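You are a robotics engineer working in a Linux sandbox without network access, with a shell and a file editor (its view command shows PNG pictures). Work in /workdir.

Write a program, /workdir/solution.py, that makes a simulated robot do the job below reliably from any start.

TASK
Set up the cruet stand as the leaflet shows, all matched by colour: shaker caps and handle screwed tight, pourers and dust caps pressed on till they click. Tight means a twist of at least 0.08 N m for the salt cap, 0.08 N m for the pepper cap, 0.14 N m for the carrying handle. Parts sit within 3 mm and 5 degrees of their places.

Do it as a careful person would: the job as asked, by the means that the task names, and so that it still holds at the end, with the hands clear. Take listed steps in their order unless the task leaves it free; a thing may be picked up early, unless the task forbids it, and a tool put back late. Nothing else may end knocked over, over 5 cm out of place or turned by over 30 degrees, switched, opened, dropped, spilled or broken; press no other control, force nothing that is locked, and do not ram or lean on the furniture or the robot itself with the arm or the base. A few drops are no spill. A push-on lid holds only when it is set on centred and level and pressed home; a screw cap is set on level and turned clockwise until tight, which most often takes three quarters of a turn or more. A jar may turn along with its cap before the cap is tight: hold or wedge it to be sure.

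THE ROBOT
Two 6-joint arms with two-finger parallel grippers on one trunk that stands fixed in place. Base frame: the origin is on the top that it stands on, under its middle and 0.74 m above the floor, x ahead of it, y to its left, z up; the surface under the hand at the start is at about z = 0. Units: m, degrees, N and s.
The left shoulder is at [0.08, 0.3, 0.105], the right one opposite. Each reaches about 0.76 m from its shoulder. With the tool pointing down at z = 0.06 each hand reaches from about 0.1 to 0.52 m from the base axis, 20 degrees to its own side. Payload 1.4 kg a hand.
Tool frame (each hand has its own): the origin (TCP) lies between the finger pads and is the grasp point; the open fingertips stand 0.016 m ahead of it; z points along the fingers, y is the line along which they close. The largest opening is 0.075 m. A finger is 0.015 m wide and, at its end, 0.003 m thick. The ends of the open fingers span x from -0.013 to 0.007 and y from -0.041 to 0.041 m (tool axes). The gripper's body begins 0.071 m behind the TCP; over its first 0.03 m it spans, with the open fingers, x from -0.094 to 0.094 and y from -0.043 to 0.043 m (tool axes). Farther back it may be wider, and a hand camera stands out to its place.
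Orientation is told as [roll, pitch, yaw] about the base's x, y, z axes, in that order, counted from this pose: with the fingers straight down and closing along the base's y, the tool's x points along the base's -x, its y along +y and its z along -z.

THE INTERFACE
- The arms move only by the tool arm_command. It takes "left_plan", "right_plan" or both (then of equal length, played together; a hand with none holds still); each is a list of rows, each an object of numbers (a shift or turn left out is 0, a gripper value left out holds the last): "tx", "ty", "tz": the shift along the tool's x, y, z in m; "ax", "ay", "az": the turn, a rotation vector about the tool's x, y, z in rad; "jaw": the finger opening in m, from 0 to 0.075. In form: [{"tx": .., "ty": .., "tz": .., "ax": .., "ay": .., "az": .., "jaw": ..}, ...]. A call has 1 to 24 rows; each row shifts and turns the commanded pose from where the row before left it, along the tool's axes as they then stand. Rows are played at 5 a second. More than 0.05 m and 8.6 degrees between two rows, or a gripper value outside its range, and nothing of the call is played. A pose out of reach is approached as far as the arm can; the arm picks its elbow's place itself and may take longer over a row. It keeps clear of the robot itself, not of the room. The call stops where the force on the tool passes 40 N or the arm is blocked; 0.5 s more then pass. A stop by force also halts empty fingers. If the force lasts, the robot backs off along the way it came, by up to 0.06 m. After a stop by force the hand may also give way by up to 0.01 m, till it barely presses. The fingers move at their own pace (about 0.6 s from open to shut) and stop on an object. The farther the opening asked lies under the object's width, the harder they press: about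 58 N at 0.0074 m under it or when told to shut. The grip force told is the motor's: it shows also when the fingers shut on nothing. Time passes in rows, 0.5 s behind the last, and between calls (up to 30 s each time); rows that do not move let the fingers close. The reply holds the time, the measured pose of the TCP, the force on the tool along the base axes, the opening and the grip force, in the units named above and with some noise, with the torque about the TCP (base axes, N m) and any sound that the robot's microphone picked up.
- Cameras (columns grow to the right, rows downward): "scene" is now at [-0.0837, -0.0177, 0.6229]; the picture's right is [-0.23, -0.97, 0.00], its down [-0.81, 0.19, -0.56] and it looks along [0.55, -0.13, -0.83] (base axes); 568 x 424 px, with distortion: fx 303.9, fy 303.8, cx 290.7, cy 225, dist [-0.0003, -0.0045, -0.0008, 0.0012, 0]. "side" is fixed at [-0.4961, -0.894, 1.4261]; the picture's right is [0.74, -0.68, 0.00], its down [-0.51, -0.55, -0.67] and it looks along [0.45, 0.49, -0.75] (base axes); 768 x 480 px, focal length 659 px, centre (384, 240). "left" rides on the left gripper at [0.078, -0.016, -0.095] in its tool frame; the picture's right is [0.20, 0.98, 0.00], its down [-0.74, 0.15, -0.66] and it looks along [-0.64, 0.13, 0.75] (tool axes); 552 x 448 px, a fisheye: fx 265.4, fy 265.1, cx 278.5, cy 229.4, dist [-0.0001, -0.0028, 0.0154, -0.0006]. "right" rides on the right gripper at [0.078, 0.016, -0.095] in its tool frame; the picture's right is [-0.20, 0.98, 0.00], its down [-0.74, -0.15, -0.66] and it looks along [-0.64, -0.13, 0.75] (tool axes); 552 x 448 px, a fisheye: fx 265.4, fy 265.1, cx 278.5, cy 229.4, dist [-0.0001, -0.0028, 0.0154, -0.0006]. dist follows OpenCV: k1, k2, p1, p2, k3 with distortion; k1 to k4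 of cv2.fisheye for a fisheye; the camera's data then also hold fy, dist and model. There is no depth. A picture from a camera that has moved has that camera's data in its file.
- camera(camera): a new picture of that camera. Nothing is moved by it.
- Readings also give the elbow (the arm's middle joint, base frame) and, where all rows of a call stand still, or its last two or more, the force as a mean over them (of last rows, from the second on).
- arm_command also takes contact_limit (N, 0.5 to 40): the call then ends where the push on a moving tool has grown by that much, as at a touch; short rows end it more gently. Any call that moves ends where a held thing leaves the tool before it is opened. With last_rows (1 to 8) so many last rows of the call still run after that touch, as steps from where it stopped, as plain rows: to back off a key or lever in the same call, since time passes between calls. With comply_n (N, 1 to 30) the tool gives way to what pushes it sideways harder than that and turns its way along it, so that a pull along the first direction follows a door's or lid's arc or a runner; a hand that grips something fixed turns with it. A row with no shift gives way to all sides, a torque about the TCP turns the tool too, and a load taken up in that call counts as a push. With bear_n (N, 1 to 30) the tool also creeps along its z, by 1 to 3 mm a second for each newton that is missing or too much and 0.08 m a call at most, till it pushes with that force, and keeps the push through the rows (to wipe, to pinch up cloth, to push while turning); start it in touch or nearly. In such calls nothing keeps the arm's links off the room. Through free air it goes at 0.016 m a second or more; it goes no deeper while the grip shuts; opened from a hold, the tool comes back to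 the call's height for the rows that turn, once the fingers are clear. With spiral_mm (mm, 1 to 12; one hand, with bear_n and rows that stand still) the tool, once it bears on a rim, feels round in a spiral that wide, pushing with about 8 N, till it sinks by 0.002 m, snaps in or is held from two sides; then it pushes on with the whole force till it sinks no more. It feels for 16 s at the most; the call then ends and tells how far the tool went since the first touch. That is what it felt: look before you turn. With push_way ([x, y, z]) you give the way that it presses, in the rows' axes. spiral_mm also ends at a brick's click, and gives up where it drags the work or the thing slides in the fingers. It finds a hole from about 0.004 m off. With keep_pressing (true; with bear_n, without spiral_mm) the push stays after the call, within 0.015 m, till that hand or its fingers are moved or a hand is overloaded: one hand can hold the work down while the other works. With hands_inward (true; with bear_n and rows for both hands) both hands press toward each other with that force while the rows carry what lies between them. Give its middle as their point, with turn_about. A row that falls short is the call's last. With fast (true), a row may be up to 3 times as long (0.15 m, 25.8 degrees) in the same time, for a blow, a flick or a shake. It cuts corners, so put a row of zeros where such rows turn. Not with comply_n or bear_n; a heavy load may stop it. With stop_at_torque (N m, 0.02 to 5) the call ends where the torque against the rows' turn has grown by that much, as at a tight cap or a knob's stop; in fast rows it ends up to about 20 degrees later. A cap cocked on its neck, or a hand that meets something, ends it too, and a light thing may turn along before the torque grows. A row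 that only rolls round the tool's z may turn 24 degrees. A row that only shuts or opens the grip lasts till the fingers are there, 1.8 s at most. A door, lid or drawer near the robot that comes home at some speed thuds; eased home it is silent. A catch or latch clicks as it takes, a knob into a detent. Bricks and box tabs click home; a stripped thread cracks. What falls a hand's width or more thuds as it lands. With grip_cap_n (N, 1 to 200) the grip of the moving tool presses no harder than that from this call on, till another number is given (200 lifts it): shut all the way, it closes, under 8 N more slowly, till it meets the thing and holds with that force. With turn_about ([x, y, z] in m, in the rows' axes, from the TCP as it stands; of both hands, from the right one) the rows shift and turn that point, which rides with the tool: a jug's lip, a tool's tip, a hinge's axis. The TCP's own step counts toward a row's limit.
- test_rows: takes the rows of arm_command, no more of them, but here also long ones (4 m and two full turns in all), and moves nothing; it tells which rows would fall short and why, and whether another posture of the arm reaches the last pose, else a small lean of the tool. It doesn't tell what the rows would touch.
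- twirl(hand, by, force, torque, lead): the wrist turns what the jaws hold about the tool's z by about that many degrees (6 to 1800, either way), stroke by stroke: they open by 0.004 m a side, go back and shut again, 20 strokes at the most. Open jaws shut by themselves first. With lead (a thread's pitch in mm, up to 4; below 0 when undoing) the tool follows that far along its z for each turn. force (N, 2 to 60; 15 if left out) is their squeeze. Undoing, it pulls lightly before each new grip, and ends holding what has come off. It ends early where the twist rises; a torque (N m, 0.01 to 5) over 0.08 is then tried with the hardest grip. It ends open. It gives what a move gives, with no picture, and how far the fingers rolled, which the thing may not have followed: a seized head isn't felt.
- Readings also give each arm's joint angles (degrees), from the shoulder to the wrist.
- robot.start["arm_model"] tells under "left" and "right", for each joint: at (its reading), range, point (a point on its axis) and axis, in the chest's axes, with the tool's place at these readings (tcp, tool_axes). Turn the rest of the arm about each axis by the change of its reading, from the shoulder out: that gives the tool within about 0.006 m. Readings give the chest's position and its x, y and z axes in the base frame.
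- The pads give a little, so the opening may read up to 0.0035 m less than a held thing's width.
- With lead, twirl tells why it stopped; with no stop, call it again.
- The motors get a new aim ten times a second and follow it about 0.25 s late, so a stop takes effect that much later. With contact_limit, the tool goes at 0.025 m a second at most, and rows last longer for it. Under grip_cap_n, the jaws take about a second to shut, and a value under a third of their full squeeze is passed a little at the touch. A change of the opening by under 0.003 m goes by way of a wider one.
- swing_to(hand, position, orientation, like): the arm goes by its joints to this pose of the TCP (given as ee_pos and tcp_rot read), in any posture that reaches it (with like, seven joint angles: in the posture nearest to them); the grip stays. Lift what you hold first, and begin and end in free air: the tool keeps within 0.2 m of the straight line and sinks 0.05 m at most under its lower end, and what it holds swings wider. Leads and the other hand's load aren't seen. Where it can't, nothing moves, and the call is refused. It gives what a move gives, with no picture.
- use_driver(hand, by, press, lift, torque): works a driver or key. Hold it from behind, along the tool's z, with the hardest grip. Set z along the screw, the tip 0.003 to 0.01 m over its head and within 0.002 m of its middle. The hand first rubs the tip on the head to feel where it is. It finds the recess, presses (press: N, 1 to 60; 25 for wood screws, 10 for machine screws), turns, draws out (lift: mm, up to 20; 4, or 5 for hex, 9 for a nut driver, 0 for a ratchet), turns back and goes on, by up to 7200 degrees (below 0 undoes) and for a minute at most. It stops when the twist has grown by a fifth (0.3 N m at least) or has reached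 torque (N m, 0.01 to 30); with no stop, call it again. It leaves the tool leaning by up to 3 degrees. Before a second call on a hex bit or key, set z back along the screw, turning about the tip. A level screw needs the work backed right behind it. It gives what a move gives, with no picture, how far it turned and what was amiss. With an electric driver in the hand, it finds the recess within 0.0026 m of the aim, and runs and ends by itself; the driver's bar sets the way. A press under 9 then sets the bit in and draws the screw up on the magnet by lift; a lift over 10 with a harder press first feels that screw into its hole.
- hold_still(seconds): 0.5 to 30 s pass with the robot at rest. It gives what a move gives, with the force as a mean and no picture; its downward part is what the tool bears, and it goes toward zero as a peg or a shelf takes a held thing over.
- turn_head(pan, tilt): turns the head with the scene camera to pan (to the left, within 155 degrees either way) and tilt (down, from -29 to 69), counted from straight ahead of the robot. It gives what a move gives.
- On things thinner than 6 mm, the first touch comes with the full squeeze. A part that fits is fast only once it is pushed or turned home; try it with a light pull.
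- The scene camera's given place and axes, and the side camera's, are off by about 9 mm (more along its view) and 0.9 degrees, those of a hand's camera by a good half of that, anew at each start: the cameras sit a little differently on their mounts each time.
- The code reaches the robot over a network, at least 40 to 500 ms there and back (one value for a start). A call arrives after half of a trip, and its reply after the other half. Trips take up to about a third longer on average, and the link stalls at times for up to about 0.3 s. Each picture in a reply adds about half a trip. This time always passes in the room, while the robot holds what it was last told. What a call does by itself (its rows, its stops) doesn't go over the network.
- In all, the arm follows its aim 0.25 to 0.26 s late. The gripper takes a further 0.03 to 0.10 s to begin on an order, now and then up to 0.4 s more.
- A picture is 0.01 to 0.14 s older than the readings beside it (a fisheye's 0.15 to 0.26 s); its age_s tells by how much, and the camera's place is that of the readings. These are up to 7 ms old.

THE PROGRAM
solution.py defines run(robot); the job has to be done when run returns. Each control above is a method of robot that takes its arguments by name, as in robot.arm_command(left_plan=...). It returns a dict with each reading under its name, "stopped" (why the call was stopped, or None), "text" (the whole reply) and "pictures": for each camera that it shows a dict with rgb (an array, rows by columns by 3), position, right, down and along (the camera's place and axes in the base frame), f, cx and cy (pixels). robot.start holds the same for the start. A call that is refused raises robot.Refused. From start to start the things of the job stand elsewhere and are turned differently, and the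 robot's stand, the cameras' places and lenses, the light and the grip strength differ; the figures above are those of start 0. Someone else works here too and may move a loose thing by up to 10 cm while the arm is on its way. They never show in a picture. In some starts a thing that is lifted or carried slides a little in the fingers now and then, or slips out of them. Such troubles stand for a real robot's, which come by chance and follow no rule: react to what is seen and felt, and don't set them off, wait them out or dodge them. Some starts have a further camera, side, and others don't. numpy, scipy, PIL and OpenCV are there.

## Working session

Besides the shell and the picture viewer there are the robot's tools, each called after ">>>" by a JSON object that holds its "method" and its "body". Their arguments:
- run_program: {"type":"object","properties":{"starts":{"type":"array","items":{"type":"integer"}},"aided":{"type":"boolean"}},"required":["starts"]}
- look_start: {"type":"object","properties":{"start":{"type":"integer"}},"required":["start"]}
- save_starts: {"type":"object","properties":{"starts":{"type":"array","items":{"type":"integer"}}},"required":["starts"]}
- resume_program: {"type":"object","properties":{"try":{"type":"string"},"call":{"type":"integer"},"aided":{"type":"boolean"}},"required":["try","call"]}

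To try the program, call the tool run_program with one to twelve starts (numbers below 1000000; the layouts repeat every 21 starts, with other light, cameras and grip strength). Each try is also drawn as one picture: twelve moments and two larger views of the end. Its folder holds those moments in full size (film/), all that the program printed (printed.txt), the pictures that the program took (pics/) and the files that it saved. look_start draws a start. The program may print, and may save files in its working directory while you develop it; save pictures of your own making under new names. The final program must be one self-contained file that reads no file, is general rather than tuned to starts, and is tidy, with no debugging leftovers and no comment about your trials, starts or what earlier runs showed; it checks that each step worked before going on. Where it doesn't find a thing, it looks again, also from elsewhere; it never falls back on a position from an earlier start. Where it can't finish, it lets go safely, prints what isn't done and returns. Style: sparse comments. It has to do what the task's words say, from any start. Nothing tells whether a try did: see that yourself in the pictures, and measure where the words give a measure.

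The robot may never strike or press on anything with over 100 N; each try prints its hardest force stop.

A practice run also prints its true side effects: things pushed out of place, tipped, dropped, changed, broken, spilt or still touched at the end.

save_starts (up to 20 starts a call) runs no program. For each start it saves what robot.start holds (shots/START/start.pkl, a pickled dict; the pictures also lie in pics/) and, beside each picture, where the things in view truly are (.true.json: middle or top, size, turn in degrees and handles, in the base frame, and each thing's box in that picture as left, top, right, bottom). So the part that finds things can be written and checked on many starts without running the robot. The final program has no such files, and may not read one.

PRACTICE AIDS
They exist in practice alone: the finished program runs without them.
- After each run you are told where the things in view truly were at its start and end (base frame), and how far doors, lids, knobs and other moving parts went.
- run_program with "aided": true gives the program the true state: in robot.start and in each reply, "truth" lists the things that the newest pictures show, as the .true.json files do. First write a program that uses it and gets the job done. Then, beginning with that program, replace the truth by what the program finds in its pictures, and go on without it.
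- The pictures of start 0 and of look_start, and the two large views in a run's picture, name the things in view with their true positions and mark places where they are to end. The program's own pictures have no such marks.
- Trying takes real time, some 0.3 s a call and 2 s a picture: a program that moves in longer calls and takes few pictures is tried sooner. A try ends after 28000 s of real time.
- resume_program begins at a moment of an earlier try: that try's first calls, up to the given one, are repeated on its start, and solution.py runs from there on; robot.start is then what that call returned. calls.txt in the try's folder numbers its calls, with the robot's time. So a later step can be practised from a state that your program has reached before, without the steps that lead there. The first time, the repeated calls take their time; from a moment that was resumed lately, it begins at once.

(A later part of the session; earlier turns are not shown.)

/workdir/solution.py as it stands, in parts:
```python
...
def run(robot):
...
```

>>> {"method": "run_program", "body": {"starts": [308,273,274,282,289,311], "aided": true}}

```text
start 308: the program ran to its end; ended at 1011 s after 538 calls; force stops 0; side effects: none; picture: runs/031_start308/film.png
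truly, at the start (base frame, m): oil cruet middle [0.419, 0.154, 0.071], turned 110.0 degrees; vinegar cruet middle [0.485, -0.202, 0.071], turned -179.0 degrees; salt shaker middle [0.347, 0.202, 0.047], turned -90.0 degrees; pepper shaker middle [0.37, -0.164, 0.047], turned 44.0 degrees; oil pourer middle [0.427, 0.255, 0.039], turned -77.0 degrees; oil dust cap middle [0.302, 0.266, 0.023], turned 117.0 degrees; vinegar pourer middle [0.439, -0.31, 0.039], turned 9.0 degrees; vinegar dust cap middle [0.329, -0.328, 0.023], turned 160.0 degrees; salt cap middle [0.182, 0.175, 0.008], turned 149.0 degrees; pepper cap middle [0.241, -0.121, 0.02], turned -122.0 degrees; carrying handle middle [0.192, -0.348, 0.101], turned 47.0 degrees; cruet base middle [0.407, 0.012, 0.032], turned -90.0 degrees; cruet board middle [0.367, 0.012, 0.019], turned -90.0 degrees; red striped towel middle [0.355, 0.632, 0.019], its own corners [[0.329, 0.719, 0.013], [0.264, 0.599, 0.001], [0.342, 0.523, 0.002], [0.528, 0.672, 0.002]], 31% lying open; cruet leaflet middle [0.657, 0.012, 0.133], turned -90.0 degrees
truly, at the end (base frame, m): oil cruet middle [0.356, 0.397, 0.035], turned 124.0 degrees; vinegar cruet middle [0.442, -0.047, 0.081], turned 180.0 degrees; salt shaker middle [0.343, 0.205, 0.047], turned -78.0 degrees; pepper shaker middle [0.37, -0.164, 0.047], turned 44.0 degrees; oil pourer middle [0.416, 0.438, 0.035], turned -56.0 degrees; oil dust cap middle [0.302, 0.266, 0.023], turned 117.0 degrees; vinegar pourer middle [0.439, -0.31, 0.039], turned 9.0 degrees; vinegar dust cap middle [0.329, -0.328, 0.023], turned 160.0 degrees; salt cap middle [0.182, 0.175, 0.008], turned 149.0 degrees; pepper cap middle [0.241, -0.121, 0.02], turned -122.0 degrees; carrying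 handle middle [0.192, -0.348, 0.101], turned 47.0 degrees; red striped towel middle [0.355, 0.63, 0.017], its own corners [[0.33, 0.719, 0.014], [0.26, 0.601, 0.001], [0.372, 0.502, 0.001], [0.53, 0.672, 0.002]], 31% lying open; green napkin middle [0.099, 0.683, 0.02], its own corners [[0.121, 0.668, 0.001], [0.083, 0.563, 0.001], [0.146, 0.643, 0.011], [0.082, 0.827, 0.001]], 18% lying open
oil pourer: the oil pourer does not go home
oil pourer: the oil cruet is not seen where it should be
the oil pourer has slipped in the fingers
oil pourer: the oil pourer is not seen where it should be
oil pourer: the oil pourer does not go home
oil pourer: the oil pourer is not seen where it should be
the oil pourer has slipped out of the fingers
oil pourer: the oil pourer is not seen where it should be
oil pourer: the oil pourer does not go home
oil pourer: the left hand cannot reach there
oil pourer: the oil pourer or its seat has not been found
oil pourer: the oil pourer does not go home
the oil pourer could not be fitted
Traceback (most recent call last):
  File "solution.py", line 2427, in run
    job.complete(seat)
    ~~~~~~~~~~~~^^^^^^
  File "solution.py", line 1894, in complete
    raise Trouble(f'the {seat.thing.name} could not be fitted')
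<run_path>.Trouble: the oil pourer could not be fitted
Not done: salt shaker, pepper shaker, salt cap, pepper cap, oil pourer, vinegar pourer, oil dust cap, vinegar dust cap, carrying handle

start 273: the program ran to its end; ended at 979 s after 555 calls; force stops 0; side effects: none; picture: runs/031_start273/film.png
truly, at the start (base frame, m): oil cruet middle [0.49, 0.109, 0.071], turned 72.0 degrees; vinegar cruet middle [0.438, -0.201, 0.071], turned 30.0 degrees; salt shaker middle [0.361, 0.124, 0.047], turned -57.0 degrees; pepper shaker middle [0.396, -0.271, 0.047], turned 63.0 degrees; oil pourer middle [0.484, 0.285, 0.039], turned -79.0 degrees; oil dust cap middle [0.313, 0.208, 0.023], turned 167.0 degrees; vinegar pourer middle [0.484, -0.353, 0.039], turned -62.0 degrees; vinegar dust cap middle [0.324, -0.286, 0.023], turned 16.0 degrees; salt cap middle [0.225, 0.16, 0.02], turned -128.0 degrees; pepper cap middle [0.244, -0.252, 0.02], turned -33.0 degrees; carrying handle middle [0.244, -0.463, 0.113], turned -2.0 degrees; cruet base middle [0.407, -0.038, 0.032], turned -90.0 degrees; cruet board middle [0.367, -0.038, 0.019], turned -90.0 degrees; red striped towel middle [0.355, 0.582, 0.019], its own corners [[0.329, 0.669, 0.013], [0.264, 0.549, 0.001], [0.342, 0.473, 0.002], [0.528, 0.622, 0.002]], 31% lying open; cruet leaflet middle [0.661, -0.004, 0.133], turned -91.0 degrees
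truly, at the end (base frame, m): oil cruet middle [0.34, 0.317, 0.035], turned 120.0 degrees; vinegar cruet middle [0.442, -0.096, 0.081], turned 0.0 degrees; salt shaker middle [0.361, 0.124, 0.047], turned -57.0 degrees; pepper shaker middle [0.396, -0.271, 0.047], turned 63.0 degrees; oil pourer middle [0.403, 0.353, 0.035], turned -60.0 degrees; oil dust cap middle [0.313, 0.208, 0.023], turned 167.0 degrees; vinegar pourer middle [0.484, -0.353, 0.039], turned -62.0 degrees; vinegar dust cap middle [0.324, -0.286, 0.023], turned 16.0 degrees; salt cap middle [0.225, 0.16, 0.02], turned -128.0 degrees; pepper cap middle [0.244, -0.252, 0.02], turned -33.0 degrees; carrying handle middle [0.244, -0.463, 0.113], turned -2.0 degrees; red striped towel middle [0.356, 0.581, 0.019], its own corners [[0.329, 0.669, 0.014], [0.264, 0.549, 0.001], [0.348, 0.47, 0.001], [0.529, 0.623, 0.002]], 31% lying open; green napkin middle [0.099, 0.633, 0.02], its own corners [[0.121, 0.618, 0.001], [0.083, 0.513, 0.001], [0.146, 0.593, 0.011], [0.082, 0.777, 0.001]], 18% lying open
oil pourer: the oil pourer does not go home
oil pourer: the oil pourer is not seen where it should be
oil pourer: the oil pourer does not go home
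oil pourer: the left hand cannot reach there
oil pourer: the oil pourer does not go home
oil pourer: the oil pourer is not seen where it should be
oil pourer: the oil pourer is not seen where it should be
the oil pourer is not seen where it should be
oil pourer: the oil pourer is not seen where it should be
oil pourer: the oil pourer is not seen where it should be
oil pourer: the oil pourer is not seen where it should be
the oil pourer could not be fitted
Traceback (most recent call last):
  File "solution.py", line 2427, in run
    job.complete(seat)
    ~~~~~~~~~~~~^^^^^^
  File "solution.py", line 1894, in complete
    raise Trouble(f'the {seat.thing.name} could not be fitted')
<run_path>.Trouble: the oil pourer could not be fitted
the oil pourer is not seen where it should be
Not done: salt shaker, pepper shaker, salt cap, pepper cap, oil pourer, vinegar pourer, oil dust cap, vinegar dust cap, carrying handle

start 274: the program ran to its end; ended at 844 s after 440 calls; force stops 0; side effects: none; picture: runs/031_start274/film.png
truly, at the start (base frame, m): oil cruet middle [0.483, 0.202, 0.071], turned 119.0 degrees; vinegar cruet middle [0.406, -0.176, 0.071], turned -86.0 degrees; salt shaker middle [0.387, 0.241, 0.047], turned -164.0 degrees; pepper shaker middle [0.343, -0.202, 0.047], turned -177.0 degrees; oil pourer middle [0.473, 0.316, 0.039], turned 88.0 degrees; oil dust cap middle [0.292, 0.317, 0.023], turned -115.0 degrees; vinegar pourer middle [0.468, -0.302, 0.039], turned -3.0 degrees; vinegar dust cap middle [0.294, -0.295, 0.023], turned 83.0 degrees; salt cap middle [0.243, 0.221, 0.02], turned 9.0 degrees; pepper cap middle [0.262, -0.227, 0.02], turned 23.0 degrees; carrying handle middle [0.25, -0.378, 0.113], turned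 -55.0 degrees; cruet base middle [0.407, 0.012, 0.032], turned -90.0 degrees; cruet board middle [0.367, 0.012, 0.019], turned -90.0 degrees; cruet leaflet middle [0.653, 0.06, 0.133], turned -88.0 degrees; red striped towel middle [0.355, 0.632, 0.019], its own corners [[0.329, 0.719, 0.013], [0.264, 0.599, 0.001], [0.342, 0.523, 0.002], [0.528, 0.672, 0.002]], 31% lying open
truly, at the end (base frame, m): oil cruet middle [0.453, 0.378, 0.035], turned -169.0 degrees; vinegar cruet middle [0.443, -0.046, 0.081], turned -90.0 degrees; salt shaker middle [0.387, 0.241, 0.047], turned -164.0 degrees; pepper shaker middle [0.343, -0.202, 0.047], turned -177.0 degrees; oil pourer middle [0.383, 0.36, 0.035], turned 105.0 degrees; oil dust cap middle [0.292, 0.317, 0.023], turned -115.0 degrees; vinegar pourer middle [0.468, -0.302, 0.039], turned -3.0 degrees; vinegar dust cap middle [0.294, -0.295, 0.023], turned 83.0 degrees; salt cap middle [0.243, 0.221, 0.02], turned 9.0 degrees; pepper cap middle [0.262, -0.227, 0.02], turned 23.0 degrees; carrying handle middle [0.25, -0.378, 0.113], turned -55.0 degrees; red striped towel middle [0.355, 0.632, 0.019], its own corners [[0.329, 0.719, 0.013], [0.264, 0.599, 0.001], [0.342, 0.523, 0.002], [0.528, 0.672, 0.002]], 31% lying open; green napkin middle [0.099, 0.683, 0.02], its own corners [[0.121, 0.668, 0.001], [0.083, 0.563, 0.001], [0.146, 0.643, 0.011], [0.082, 0.827, 0.001]], 18% lying open
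oil pourer: the oil pourer does not go home
oil pourer: the oil cruet is not seen where it should be
the oil pourer has slipped out of the fingers
oil pourer: the oil pourer is not seen where it should be
oil pourer: the oil pourer or its seat has not been found
oil pourer: the oil pourer is not seen where it should be
oil pourer: the oil pourer is not seen where it should be
oil pourer: the oil pourer is not seen where it should be
oil pourer: the oil pourer is not seen where it should be
oil pourer: the oil pourer or its seat has not been found
oil pourer: the oil pourer or its seat has not been found
the oil pourer could not be fitted
Traceback (most recent call last):
  File "solution.py", line 2427, in run
    job.complete(seat)
    ~~~~~~~~~~~~^^^^^^
  File "solution.py", line 1894, in complete
    raise Trouble(f'the {seat.thing.name} could not be fitted')
<run_path>.Trouble: the oil pourer could not be fitted
Not done: salt shaker, pepper shaker, salt cap, pepper cap, oil pourer, vinegar pourer, oil dust cap, vinegar dust cap, carrying handle

start 282: the program ran to its end; ended at 4165 s after 2254 calls; force stops 0; side effects: none; picture: runs/031_start282/film.png
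truly, at the start (base frame, m): oil cruet middle [0.41, 0.23, 0.071], turned -86.0 degrees; vinegar cruet middle [0.42, -0.156, 0.071], turned -61.0 degrees; salt shaker middle [0.348, 0.226, 0.047], turned -157.0 degrees; pepper shaker middle [0.347, -0.178, 0.047], turned -90.0 degrees; oil pourer middle [0.478, 0.259, 0.039], turned -2.0 degrees; oil dust cap middle [0.272, 0.249, 0.023], turned -49.0 degrees; vinegar pourer middle [0.461, -0.228, 0.039], turned 81.0 degrees; vinegar dust cap middle [0.318, -0.329, 0.023], turned 2.0 degrees; salt cap middle [0.24, 0.15, 0.02], turned -125.0 degrees; pepper cap middle [0.223, -0.208, 0.02], turned -54.0 degrees; carrying handle middle [0.245, -0.402, 0.113], turned 13.0 degrees; cruet base middle [0.407, 0.012, 0.032], turned -90.0 degrees; cruet board middle [0.367, 0.012, 0.019], turned -90.0 degrees; cruet leaflet middle [0.651, 0.061, 0.133], turned -90.0 degrees; red striped towel middle [0.355, 0.632, 0.019], its own corners [[0.329, 0.719, 0.013], [0.264, 0.599, 0.001], [0.342, 0.523, 0.002], [0.528, 0.672, 0.002]], 31% lying open
truly, at the end (base frame, m): oil cruet middle [0.42, 0.226, 0.035], turned -59.0 degrees; vinegar cruet middle [0.444, -0.047, 0.081], turned -90.0 degrees; salt shaker middle [0.35, 0.226, 0.047], turned -157.0 degrees; pepper shaker middle [0.348, -0.178, 0.047], turned -90.0 degrees; oil pourer middle [0.388, 0.307, 0.024], turned 24.0 degrees; oil dust cap middle [0.274, 0.249, 0.023], turned -49.0 degrees; vinegar pourer middle [0.462, -0.228, 0.039], turned 81.0 degrees; vinegar dust cap middle [0.347, -0.272, 0.023], turned -10.0 degrees; salt cap middle [0.242, 0.15, 0.02], turned -126.0 degrees; pepper cap middle [0.224, -0.208, 0.02], turned -54.0 degrees; carrying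 handle middle [0.245, -0.402, 0.113], turned 12.0 degrees; red striped towel middle [0.355, 0.632, 0.019], its own corners [[0.329, 0.719, 0.013], [0.264, 0.599, 0.001], [0.342, 0.523, 0.002], [0.528, 0.672, 0.002]], 31% lying open; green napkin middle [0.099, 0.683, 0.02], its own corners [[0.121, 0.668, 0.001], [0.083, 0.563, 0.001], [0.146, 0.643, 0.011], [0.082, 0.827, 0.001]], 18% lying open
oil pourer: the oil pourer does not go home
oil pourer: the oil cruet is not seen where it should be
the oil pourer is not seen where it should be
oil pourer: the oil pourer is not seen where it should be
oil pourer: the oil pourer is not seen where it should be
oil pourer: the oil pourer does not go in
oil pourer: the oil pourer is not seen where it should be
oil pourer: the oil pourer has not stayed on its seat
oil pourer: the oil pourer does not go in
oil pourer: the oil pourer does not go in
oil pourer: the oil pourer has not stayed on its seat
the oil pourer could not be fitted
Traceback (most recent call last):
  File "solution.py", line 2427, in run
    job.complete(seat)
    ~~~~~~~~~~~~^^^^^^
  File "solution.py", line 1894, in complete
    raise Trouble(f'the {seat.thing.name} could not be fitted')
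<run_path>.Trouble: the oil pourer could not be fitted
Not done: salt shaker, pepper shaker, salt cap, pepper cap, oil pourer, vinegar pourer, oil dust cap, vinegar dust cap, carrying handle

start 289: the program ran to its end; ended at 1345 s after 604 calls; force stops 0; side effects: none; picture: runs/031_start289/film.png
truly, at the start (base frame, m): oil cruet middle [0.363, 0.151, 0.071], turned 55.0 degrees; vinegar cruet middle [0.431, -0.183, 0.071], turned 42.0 degrees; salt shaker middle [0.272, 0.132, 0.047], turned 20.0 degrees; pepper shaker middle [0.347, -0.179, 0.047], turned -50.0 degrees; oil pourer middle [0.368, 0.308, 0.039], turned 55.0 degrees; oil dust cap middle [0.253, 0.28, 0.023], turned -177.0 degrees; vinegar pourer middle [0.428, -0.332, 0.039], turned 64.0 degrees; vinegar dust cap middle [0.257, -0.308, 0.023], turned -90.0 degrees; salt cap middle [0.221, 0.227, 0.02], turned -89.0 degrees; pepper cap middle [0.205, -0.158, 0.02], turned 93.0 degrees; carrying handle middle [0.213, -0.353, 0.113], turned 153.0 degrees; cruet base middle [0.357, -0.038, 0.032], turned -90.0 degrees; cruet board middle [0.317, -0.038, 0.019], turned -90.0 degrees; red striped towel middle [0.305, 0.582, 0.019], its own corners [[0.279, 0.669, 0.013], [0.214, 0.549, 0.001], [0.292, 0.473, 0.002], [0.478, 0.622, 0.002]], 31% lying open; cruet leaflet middle [0.603, -0.041, 0.133], turned -92.0 degrees
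truly, at the end (base frame, m): oil cruet middle [0.32, 0.158, 0.035], turned 71.0 degrees; vinegar cruet middle [0.393, -0.096, 0.081], turned 0.0 degrees; salt shaker middle [0.269, 0.125, 0.047], turned 20.0 degrees; pepper shaker middle [0.347, -0.179, 0.047], turned -50.0 degrees; oil pourer middle [0.389, 0.135, 0.035], turned 71.0 degrees; oil dust cap middle [0.242, 0.278, 0.023], turned -170.0 degrees; vinegar pourer middle [0.428, -0.332, 0.039], turned 64.0 degrees; vinegar dust cap middle [0.257, -0.308, 0.023], turned -90.0 degrees; salt cap middle [0.221, 0.227, 0.02], turned -89.0 degrees; pepper cap middle [0.205, -0.158, 0.02], turned 93.0 degrees; carrying handle middle [0.213, -0.353, 0.113], turned 153.0 degrees; red striped towel middle [0.305, 0.582, 0.019], its own corners [[0.279, 0.669, 0.013], [0.214, 0.549, 0.001], [0.292, 0.473, 0.002], [0.478, 0.622, 0.002]], 31% lying open; green napkin middle [0.049, 0.633, 0.02], its own corners [[0.071, 0.618, 0.001], [0.033, 0.513, 0.001], [0.096, 0.593, 0.011], [0.032, 0.777, 0.001]], 18% lying open
oil pourer: the oil pourer is not seen where it should be
the oil pourer is not seen where it should be
the oil pourer is not seen where it should be
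the oil pourer is not seen where it should be
oil pourer: the oil pourer does not go home
oil pourer: the oil pourer is not seen where it should be
the oil pourer is not seen where it should be
oil pourer: the oil pourer or its seat has not been found
oil pourer: the oil pourer does not go home
oil pourer: the oil pourer is not seen where it should be
oil pourer: the oil pourer or its seat has not been found
oil pourer: the oil pourer does not go home
oil pourer: the oil pourer is not seen where it should be
oil pourer: the oil pourer is not seen where it should be
the oil pourer could not be fitted
Traceback (most recent call last):
  File "solution.py", line 2427, in run
    job.complete(seat)
    ~~~~~~~~~~~~^^^^^^
  File "solution.py", line 1894, in complete
    raise Trouble(f'the {seat.thing.name} could not be fitted')
<run_path>.Trouble: the oil pourer could not be fitted
the oil pourer is not seen where it should be
Not done: salt shaker, pepper shaker, salt cap, pepper cap, oil pourer, vinegar pourer, oil dust cap, vinegar dust cap, carrying handle

start 311: the program ran to its end; ended at 1097 s after 597 calls; force stops 0; side effects: none; picture: runs/031_start311/film.png
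truly, at the start (base frame, m): oil cruet middle [0.418, 0.256, 0.071], turned 99.0 degrees; vinegar cruet middle [0.457, -0.102, 0.071], turned 163.0 degrees; salt shaker middle [0.386, 0.325, 0.047], turned -62.0 degrees; pepper shaker middle [0.379, -0.047, 0.047], turned -76.0 degrees; oil pourer middle [0.488, 0.38, 0.039], turned 132.0 degrees; oil dust cap middle [0.325, 0.349, 0.023], turned 135.0 degrees; vinegar pourer middle [0.427, -0.173, 0.041], turned -90.0 degrees; vinegar dust cap middle [0.31, -0.188, 0.023], turned 136.0 degrees; salt cap middle [0.277, 0.307, 0.02], turned -59.0 degrees; pepper cap middle [0.173, -0.098, 0.008], turned 159.0 degrees; carrying handle middle [0.162, -0.211, 0.101], turned 174.0 degrees; cruet board middle [0.367, 0.112, 0.019], turned -90.0 degrees; cruet base middle [0.407, 0.112, 0.032], turned -90.0 degrees; cruet leaflet middle [0.661, 0.112, 0.133], turned -89.0 degrees; red striped towel middle [0.355, 0.732, 0.019], its own corners [[0.329, 0.819, 0.013], [0.264, 0.699, 0.001], [0.342, 0.623, 0.002], [0.528, 0.772, 0.002]], 31% lying open
truly, at the end (base frame, m): oil cruet middle [0.222, 0.617, 0.023], turned 178.0 degrees; vinegar cruet middle [0.443, 0.054, 0.081], turned -180.0 degrees; salt shaker middle [0.352, 0.355, 0.047], turned -4.0 degrees; pepper shaker middle [0.379, -0.047, 0.047], turned -76.0 degrees; oil pourer middle [0.224, 0.689, 0.023], turned 178.0 degrees; oil dust cap middle [0.325, 0.349, 0.023], turned 135.0 degrees; vinegar pourer middle [0.427, -0.173, 0.041], turned -90.0 degrees; vinegar dust cap middle [0.31, -0.188, 0.023], turned 136.0 degrees; salt cap middle [0.277, 0.307, 0.02], turned -59.0 degrees; pepper cap middle [0.173, -0.098, 0.008], turned 159.0 degrees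; carrying handle middle [0.162, -0.211, 0.101], turned 174.0 degrees
oil pourer: the oil pourer does not go home
oil pourer: the oil pourer is not seen where it should be
the oil pourer has slipped out of the fingers
oil pourer: the oil pourer does not go home
oil pourer: the left hand cannot reach there
the oil pourer is not seen where it should be
the oil pourer is not seen where it should be
oil pourer: the left arm finds no free way
oil pourer: the left arm finds no free way
oil pourer: the left arm finds no free way
oil pourer: the left arm finds no free way
oil pourer: the left arm finds no free way
oil pourer: the left arm finds no free way
the oil pourer could not be fitted
Traceback (most recent call last):
  File "solution.py", line 2427, in run
    job.complete(seat)
    ~~~~~~~~~~~~^^^^^^
  File "solution.py", line 1894, in complete
    raise Trouble(f'the {seat.thing.name} could not be fitted')
<run_path>.Trouble: the oil pourer could not be fitted
the left arm finds no free way
the left arm finds no free way
the left arm finds no free way
Not done: salt shaker, pepper shaker, salt cap, pepper cap, oil pourer, vinegar pourer, oil dust cap, vinegar dust cap, carrying handle
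```

```bash
cd /workdir && cp old/final_024.py solution.py; for s in 308 273 274 282 289 311; do echo "== $s"; grep -m1 -B3 -A10 "TUG" runs/031_start$s/trace.txt | sed 's/np.float64//g' | cut -c1-230; done
```

```text
== 308
[180 315s] push 8.7 [ 1.9 -2.5 12.6] | est [0.1 0.  0.1] t0.1 y10.6 true [0. 0. 0.] t0 y-155
[181 316s] push 14.3 [ 1.5 -0.9 16.9] | est [0.1 0.  0.1] t0.1 y10.6 true [0. 0. 0.] t0 y-155
[182 318s] push 20.0 [ 0.5  0.5 19.4] | est [0.1 0.  0.1] t0.1 y10.6 true [0. 0. 0.] t0 y-155
[182 318s] TUG oil pourer truly clicked 1 
[187 322s]       guess oil cruet 0.68 
[187 322s]       guess oil cruet 0.69 
[187 322s] tug 0 hand [-0.1  0.1  0.7] cruet [-0.1  0.2 -0. ] truly [0.443, 0.07, 0.081] | est [-0.7  0.3  0.4] t1.2 y9.2 true [0. 0. 0.] t0 y-155
[189 326s] push 5 [ 1.6 -1.4  8.4] | est [-0.  0. -0.] t0.0 y10.6 true [0. 0. 0.] t0 y-155
[190 327s] push 9 [ 0.4 -0.9 11.7] | est [-0.  0. -0.] t0.0 y10.6 true [0. 0. 0.] t0 y-155
[194 332s]       guess oil pourer 0.71 
[194 332s]       sees oil pourer [((0.75), (0.97), (0.82))] 
[194 332s] TROUBLE the oil pourer does not go home 
[198 338s] base 0.86 
[198 338s]       try oil pourer [453.2  66.6 155.1] t0 0.50 [0.5] 
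== 273
[197 338s] push 8.7 [0.9 1.8 9.7] | est [-0.  -0.3  0.2] t0.3 y-113.1 true [0. 0. 0.] t0 y156
[198 340s] push 14.3 [ 0.5  0.3 15.7] | est [-0.  -0.3  0.2] t0.3 y-113.1 true [0. 1. 0.] t0 y156
[199 341s] push 20.0 [ 2.1  1.4 21.5] | est [-0.  -0.3  0.2] t0.3 y-113.1 true [0. 1. 0.] t0 y156
[199 341s] TUG oil pourer truly clicked 1 
[203 344s]       guess oil cruet 0.65 
[203 344s]       guess oil cruet 0.66 
[203 344s] tug 0 hand [-1.3  0.7  0.4] cruet [-0.   0.1 -0.3] truly [0.443, 0.02, 0.081] | est [-0.7 -0.8  0.7] t1.5 y-113.4 true [0. 1. 0.] t0 y156
[205 348s] push 5 [0.7 1.3 6.6] | est [ 0. -0.  0.] t0.0 y-113.1 true [0. 0. 0.] t0 y156
[206 350s] push 9 [ 3.   1.  12.9] | est [ 0. -0.  0.] t0.0 y-113.1 true [0. 0. 0.] t0 y156
[210 354s]       guess oil pourer 0.64 
[210 354s]       guess oil pourer 0.63 
[210 354s]       sees oil pourer [((0.67), (0.95), (0.84))] 
[210 354s] TROUBLE the oil pourer does not go home 
[215 362s] base 0.89 
== 274
[193 352s] push 8.7 [ 2.3 -2.3 11.2] | est [-0.  -0.   0.1] t0.2 y-37.9 true [0. 0. 0.] t0 y-42
[194 354s] push 14.3 [-1.2 -0.2 13.7] | est [-0.  -0.   0.1] t0.2 y-37.9 true [0. 0. 0.] t0 y-42
[195 355s] push 20.0 [ 0.8 -1.4 20.6] | est [-0.  -0.   0.1] t0.2 y-37.9 true [0. 0. 0.] t0 y-43
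[195 355s] TUG oil pourer truly clicked 1 
[199 359s]       guess oil cruet 0.63 
[199 359s]       guess oil cruet 0.68 
[199 359s] tug 0 hand [-0.9 -1.5  0.4] cruet [ 1.3 -0.1 -0.8] truly [0.443, 0.07, 0.081] | est [-2.3  1.8  0.9] t1.4 y-37.1 true [0. 0. 0.] t0 y-43
[201 363s] push 5 [ 3.3 -2.1  9.3] | est [ 0.  0. -0.] t0.0 y-37.9 true [0. 0. 0.] t0 y-43
[202 364s] push 9 [ 2.6 -2.7 13.7] | est [ 0.  0. -0.] t0.0 y-37.9 true [0. 0. 0.] t0 y-43
[207 370s]       guess oil pourer 0.63 
[207 370s]       guess oil pourer 0.63 
[207 370s]       sees oil pourer [((0.67), (0.98), (0.84))] 
[207 370s] TROUBLE the oil pourer does not go home 
[211 377s] base 0.86 
== 282
[293 539s] push 8.7 [ 3.2 -2.  12.2] | est [ 0.1 -0.1  0. ] t0.3 y-15.6 true [0. 0. 0.] t0 y71
[294 540s] push 14.3 [ 3.1 -1.  16.6] | est [ 0.1 -0.1  0. ] t0.3 y-15.6 true [0. 0. 0.] t0 y71
[295 542s] push 20.0 [ 1.  -1.4 20. ] | est [ 0.1 -0.1  0. ] t0.3 y-15.6 true [0. 0. 0.] t0 y71
[295 542s] TUG oil pourer truly clicked 1 
[300 546s]       guess oil cruet 0.57 
[300 546s]       guess oil cruet 0.68 
[300 546s] tug 0 hand [-0.1 -1.6 -0.1] cruet [ 2.1 -0.9 -1.2] truly [0.444, 0.069, 0.081] | est [-2.4  1.4  1.1] t1.1 y-16.4 true [0. 0. 0.] t0 y71
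[302 550s] push 5 [ 3.8 -2.3  9.9] | est [-0. -0.  0.] t0.0 y-15.6 true [0. 0. 0.] t0 y71
[303 552s] push 9 [ 2.9 -0.5 12. ] | est [-0. -0.  0.] t0.0 y-15.6 true [0. 0. 0.] t0 y71
[307 556s]       guess oil pourer 0.63 
[307 556s]       guess oil pourer 0.63 
[307 556s]       sees oil pourer [((0.67), (0.95), (0.83))] 
[307 556s] TROUBLE the oil pourer does not go home 
[311 563s] base 0.83 
== 289
== 311
[183 304s] push 8.7 [ 3.4 -0.7 10.8] | est [0.6 0.1 0.3] t0.1 y-20.9 true [0. 0. 0.] t0 y27
[184 306s] push 14.3 [ 3.1 -0.7 16.8] | est [0.6 0.1 0.3] t0.1 y-20.9 true [0. 0. 0.] t0 y27
[185 307s] push 20.0 [ 0.8 -0.6 20.3] | est [0.6 0.1 0.3] t0.1 y-20.9 true [0. 1. 0.] t0 y27
[185 307s] TUG oil pourer truly clicked 1 
[190 311s]       guess oil cruet 0.63 
[190 311s]       guess oil cruet 0.61 
[190 311s] tug 0 hand [0.7 0.9 1. ] cruet [ 0.  -0.   0.6] truly [0.443, 0.169, 0.081] | est [0.1 0.2 0.3] t1.1 y-19.4 true [-1.  0.  0.] t0 y27
[192 315s] push 5 [ 4.9 -1.1  9.5] | est [ 0. -0. -0.] t0.0 y-20.9 true [0. 0. 0.] t0 y27
[193 316s] push 9 [ 4.5 -1.6 14.4] | est [ 0. -0. -0.] t0.0 y-20.9 true [0. 0. 0.] t0 y27
[197 320s]       guess oil pourer 0.67 
[197 320s]       guess oil pourer 0.66 
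[197 320s]       sees oil pourer [((0.7), (0.92), (0.88))] 
[197 320s] TROUBLE the oil pourer does not go home 
[201 327s] base 0.88 
```

```bash
cd /workdir && cmp solution.py runs/026_start293/solution.py && cmp solution.py runs/024_start233/solution.py && echo "solution.py is the tried file" && python3 tools/lint.py
python3 - <<'E'
import cv2,numpy as np
ims=[]
for s in (274,281,282,285,287,289,291,292,293):
    im=cv2.imread(f'runs/026_start{s}/film.png')[600:900,120:520].copy()
    im=cv2.resize(im,(560,420),interpolation=cv2.INTER_CUBIC); cv2.putText(im,str(s),(5,410),0,.8,(255,255,255),2); ims.append(im)
cv2.imwrite('out/m2.png',np.vstack([np.hstack(ims[i:i+3]) for i in (0,3,6)]))
E
args=""; for s in 274 281 287 291; do c=$(grep turn_head runs/026_start$s/calls.txt | awk '$2>75{print $1}' | tr '\n' ' '); echo $s $c; done
python3 - <<'E'
import subprocess
a=[]
for s in (274,281,287,291):
    calls=[l.split() for l in open(f'/workdir/runs/026_start{s}/calls.txt')]
    heads=[int(c[0]) for c in calls if c[3]=='turn_head']
    rec=next(h for h in heads[2:] if any(c[3]=='camera' for c in calls[h:h+1]) and h>heads[1])
    cams=[int(c[0]) for c in calls if c[3]=='camera' and int(c[0])<rec]
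    a+=[f'r026_start{s}',str(heads[0]+1),str(cams[-2]),str(cams[-1]),str(rec+1)]
print(a); subprocess.run(['python3','/workdir/tools/pv.py','4',*a])
E
```

```text
solution.py is the tried file
once: []
globals once: []
attrs never read: set()
undefined: set()
274 566 571 992 994
281 32 631 636 1131 1133
287 31 93 98 1047 1049
291 40 1048 1050
['r026_start274', '10', '556', '559', '567', 'r026_start281', '10', '10', '12', '14', 'r026_start287', '10', '83', '85', '94', 'r026_start291', '10', '26', '29', '36']
```

View /workdir/out/m2.png

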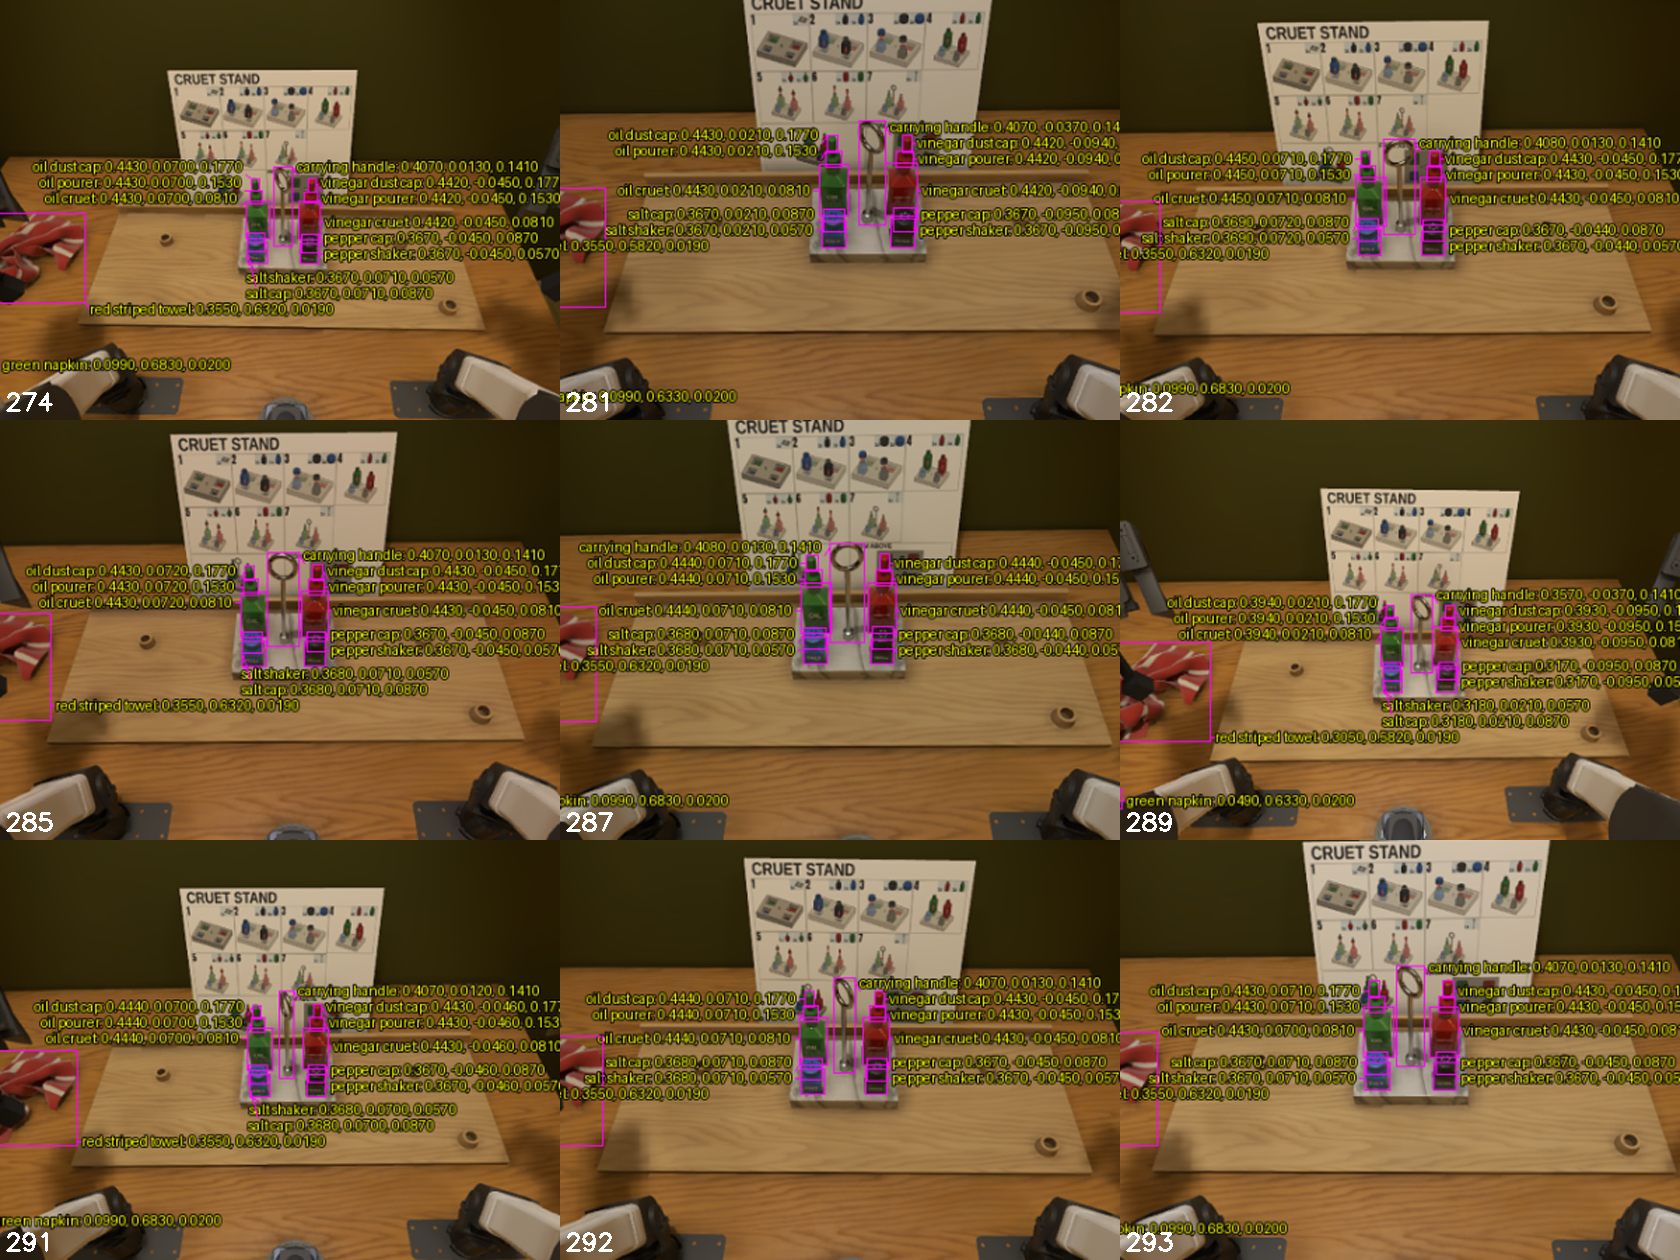

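View /workdir/out/m.png

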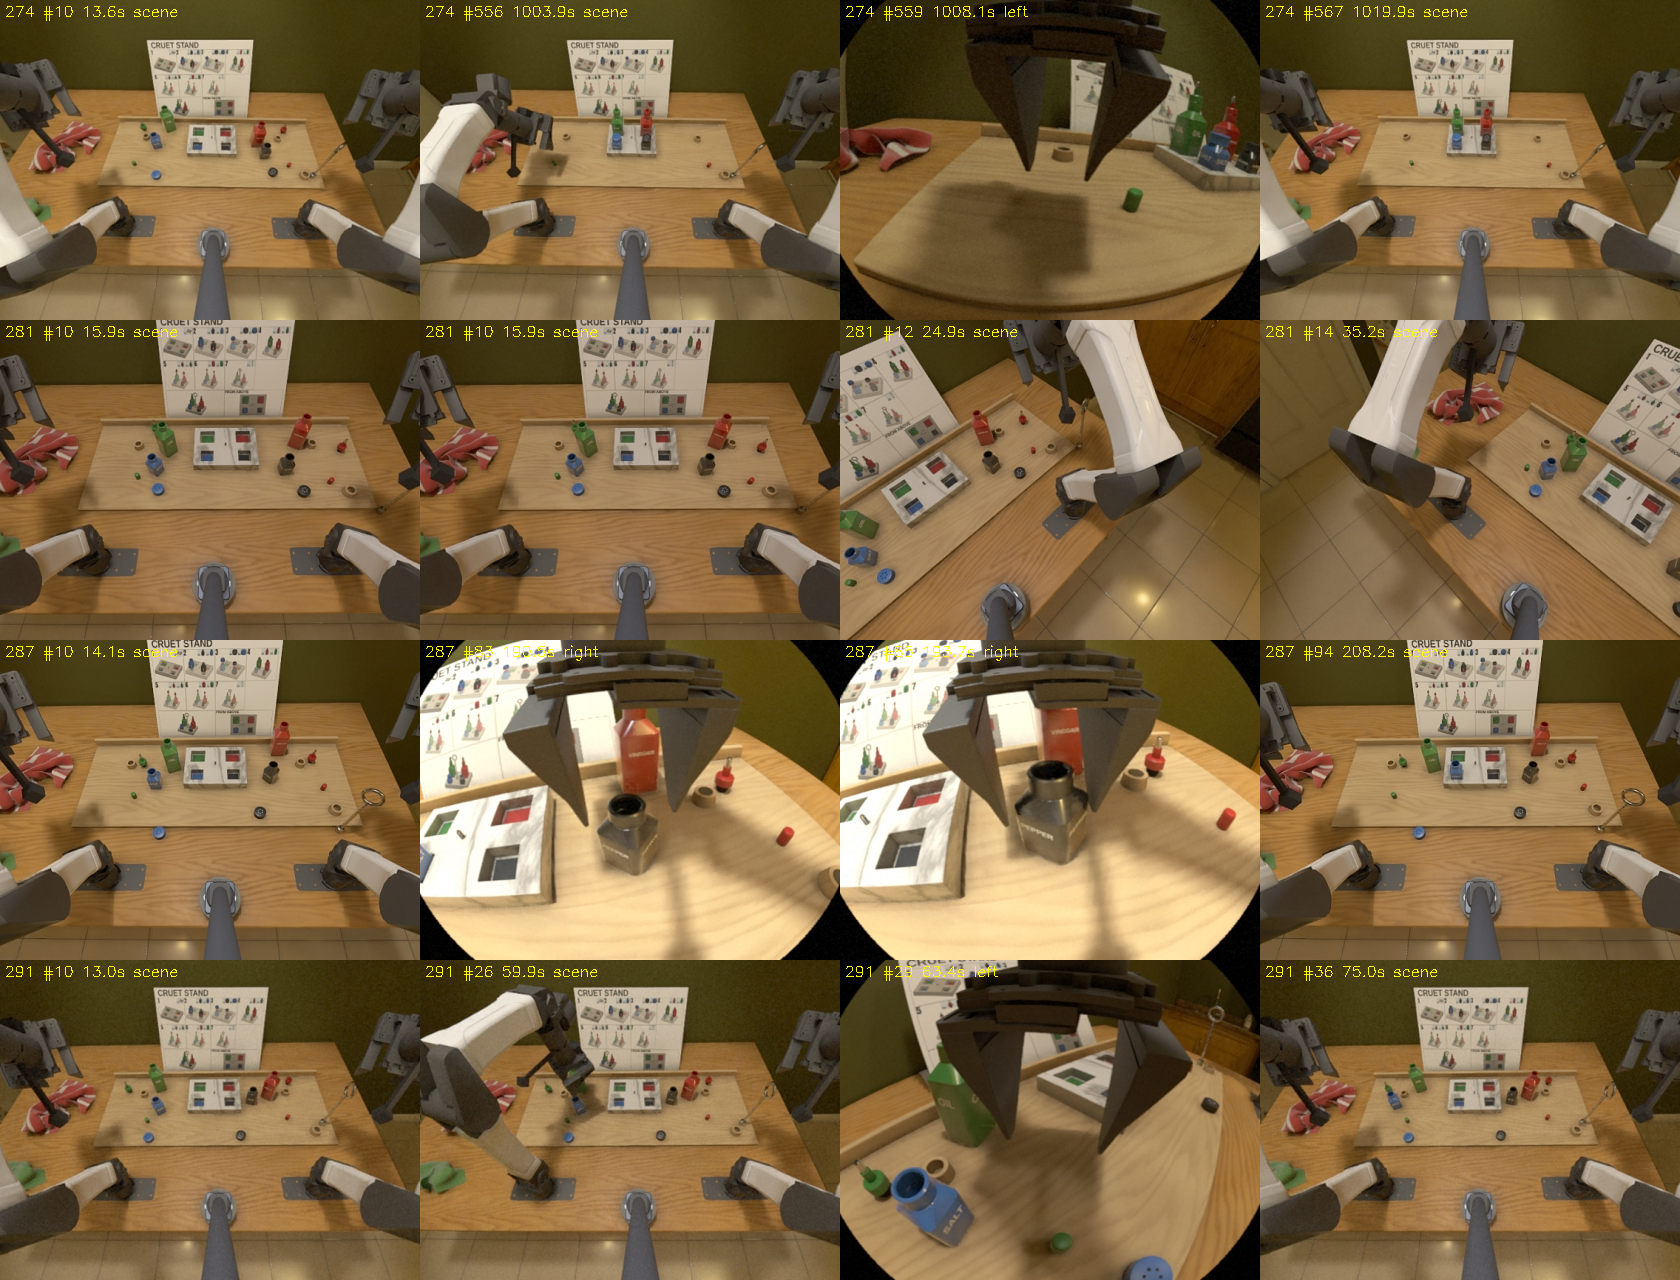

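```bash
cd /workdir && python3 tools/pv.py 4 r026_start281 10 621 630 632 && cmp solution.py runs/026_start281/solution.py && echo same
```

```text
same
```

View /workdir/out/m.png

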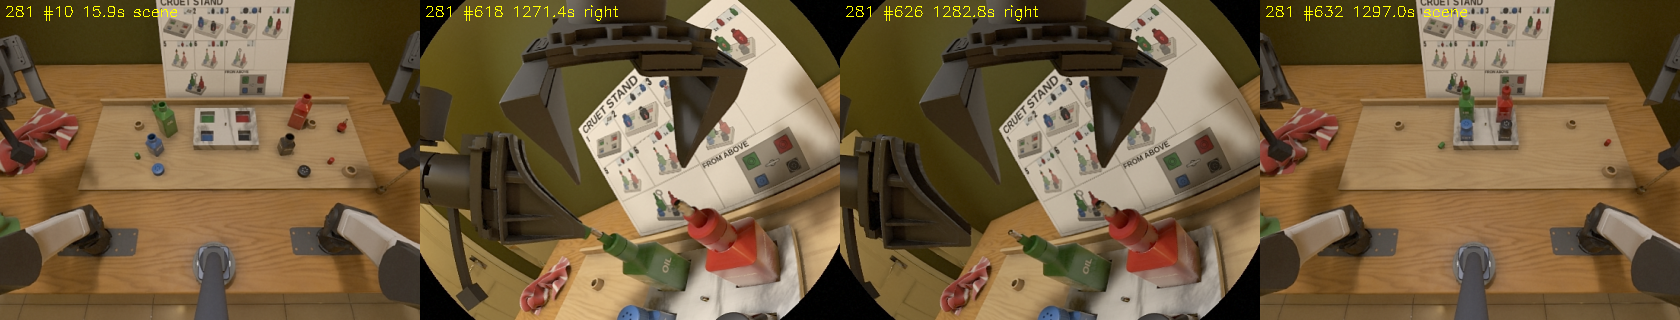

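```bash
cd /workdir && cmp solution.py old/final_024.py && echo "identical to tested build" && python3 -c "import ast;t=ast.parse(open('solution.py').read());print('parses; run defined:',any(getattr(n,'name','')=='run' for n in t.body))" && wc -l solution.py && (grep -nE "\bopen\(|truth|pickle|imread|np\.load|imwrite" solution.py || echo "no file access, no truth use")
```

```text
identical to tested build
parses; run defined: True
2217 solution.py
no file access, no truth use
```

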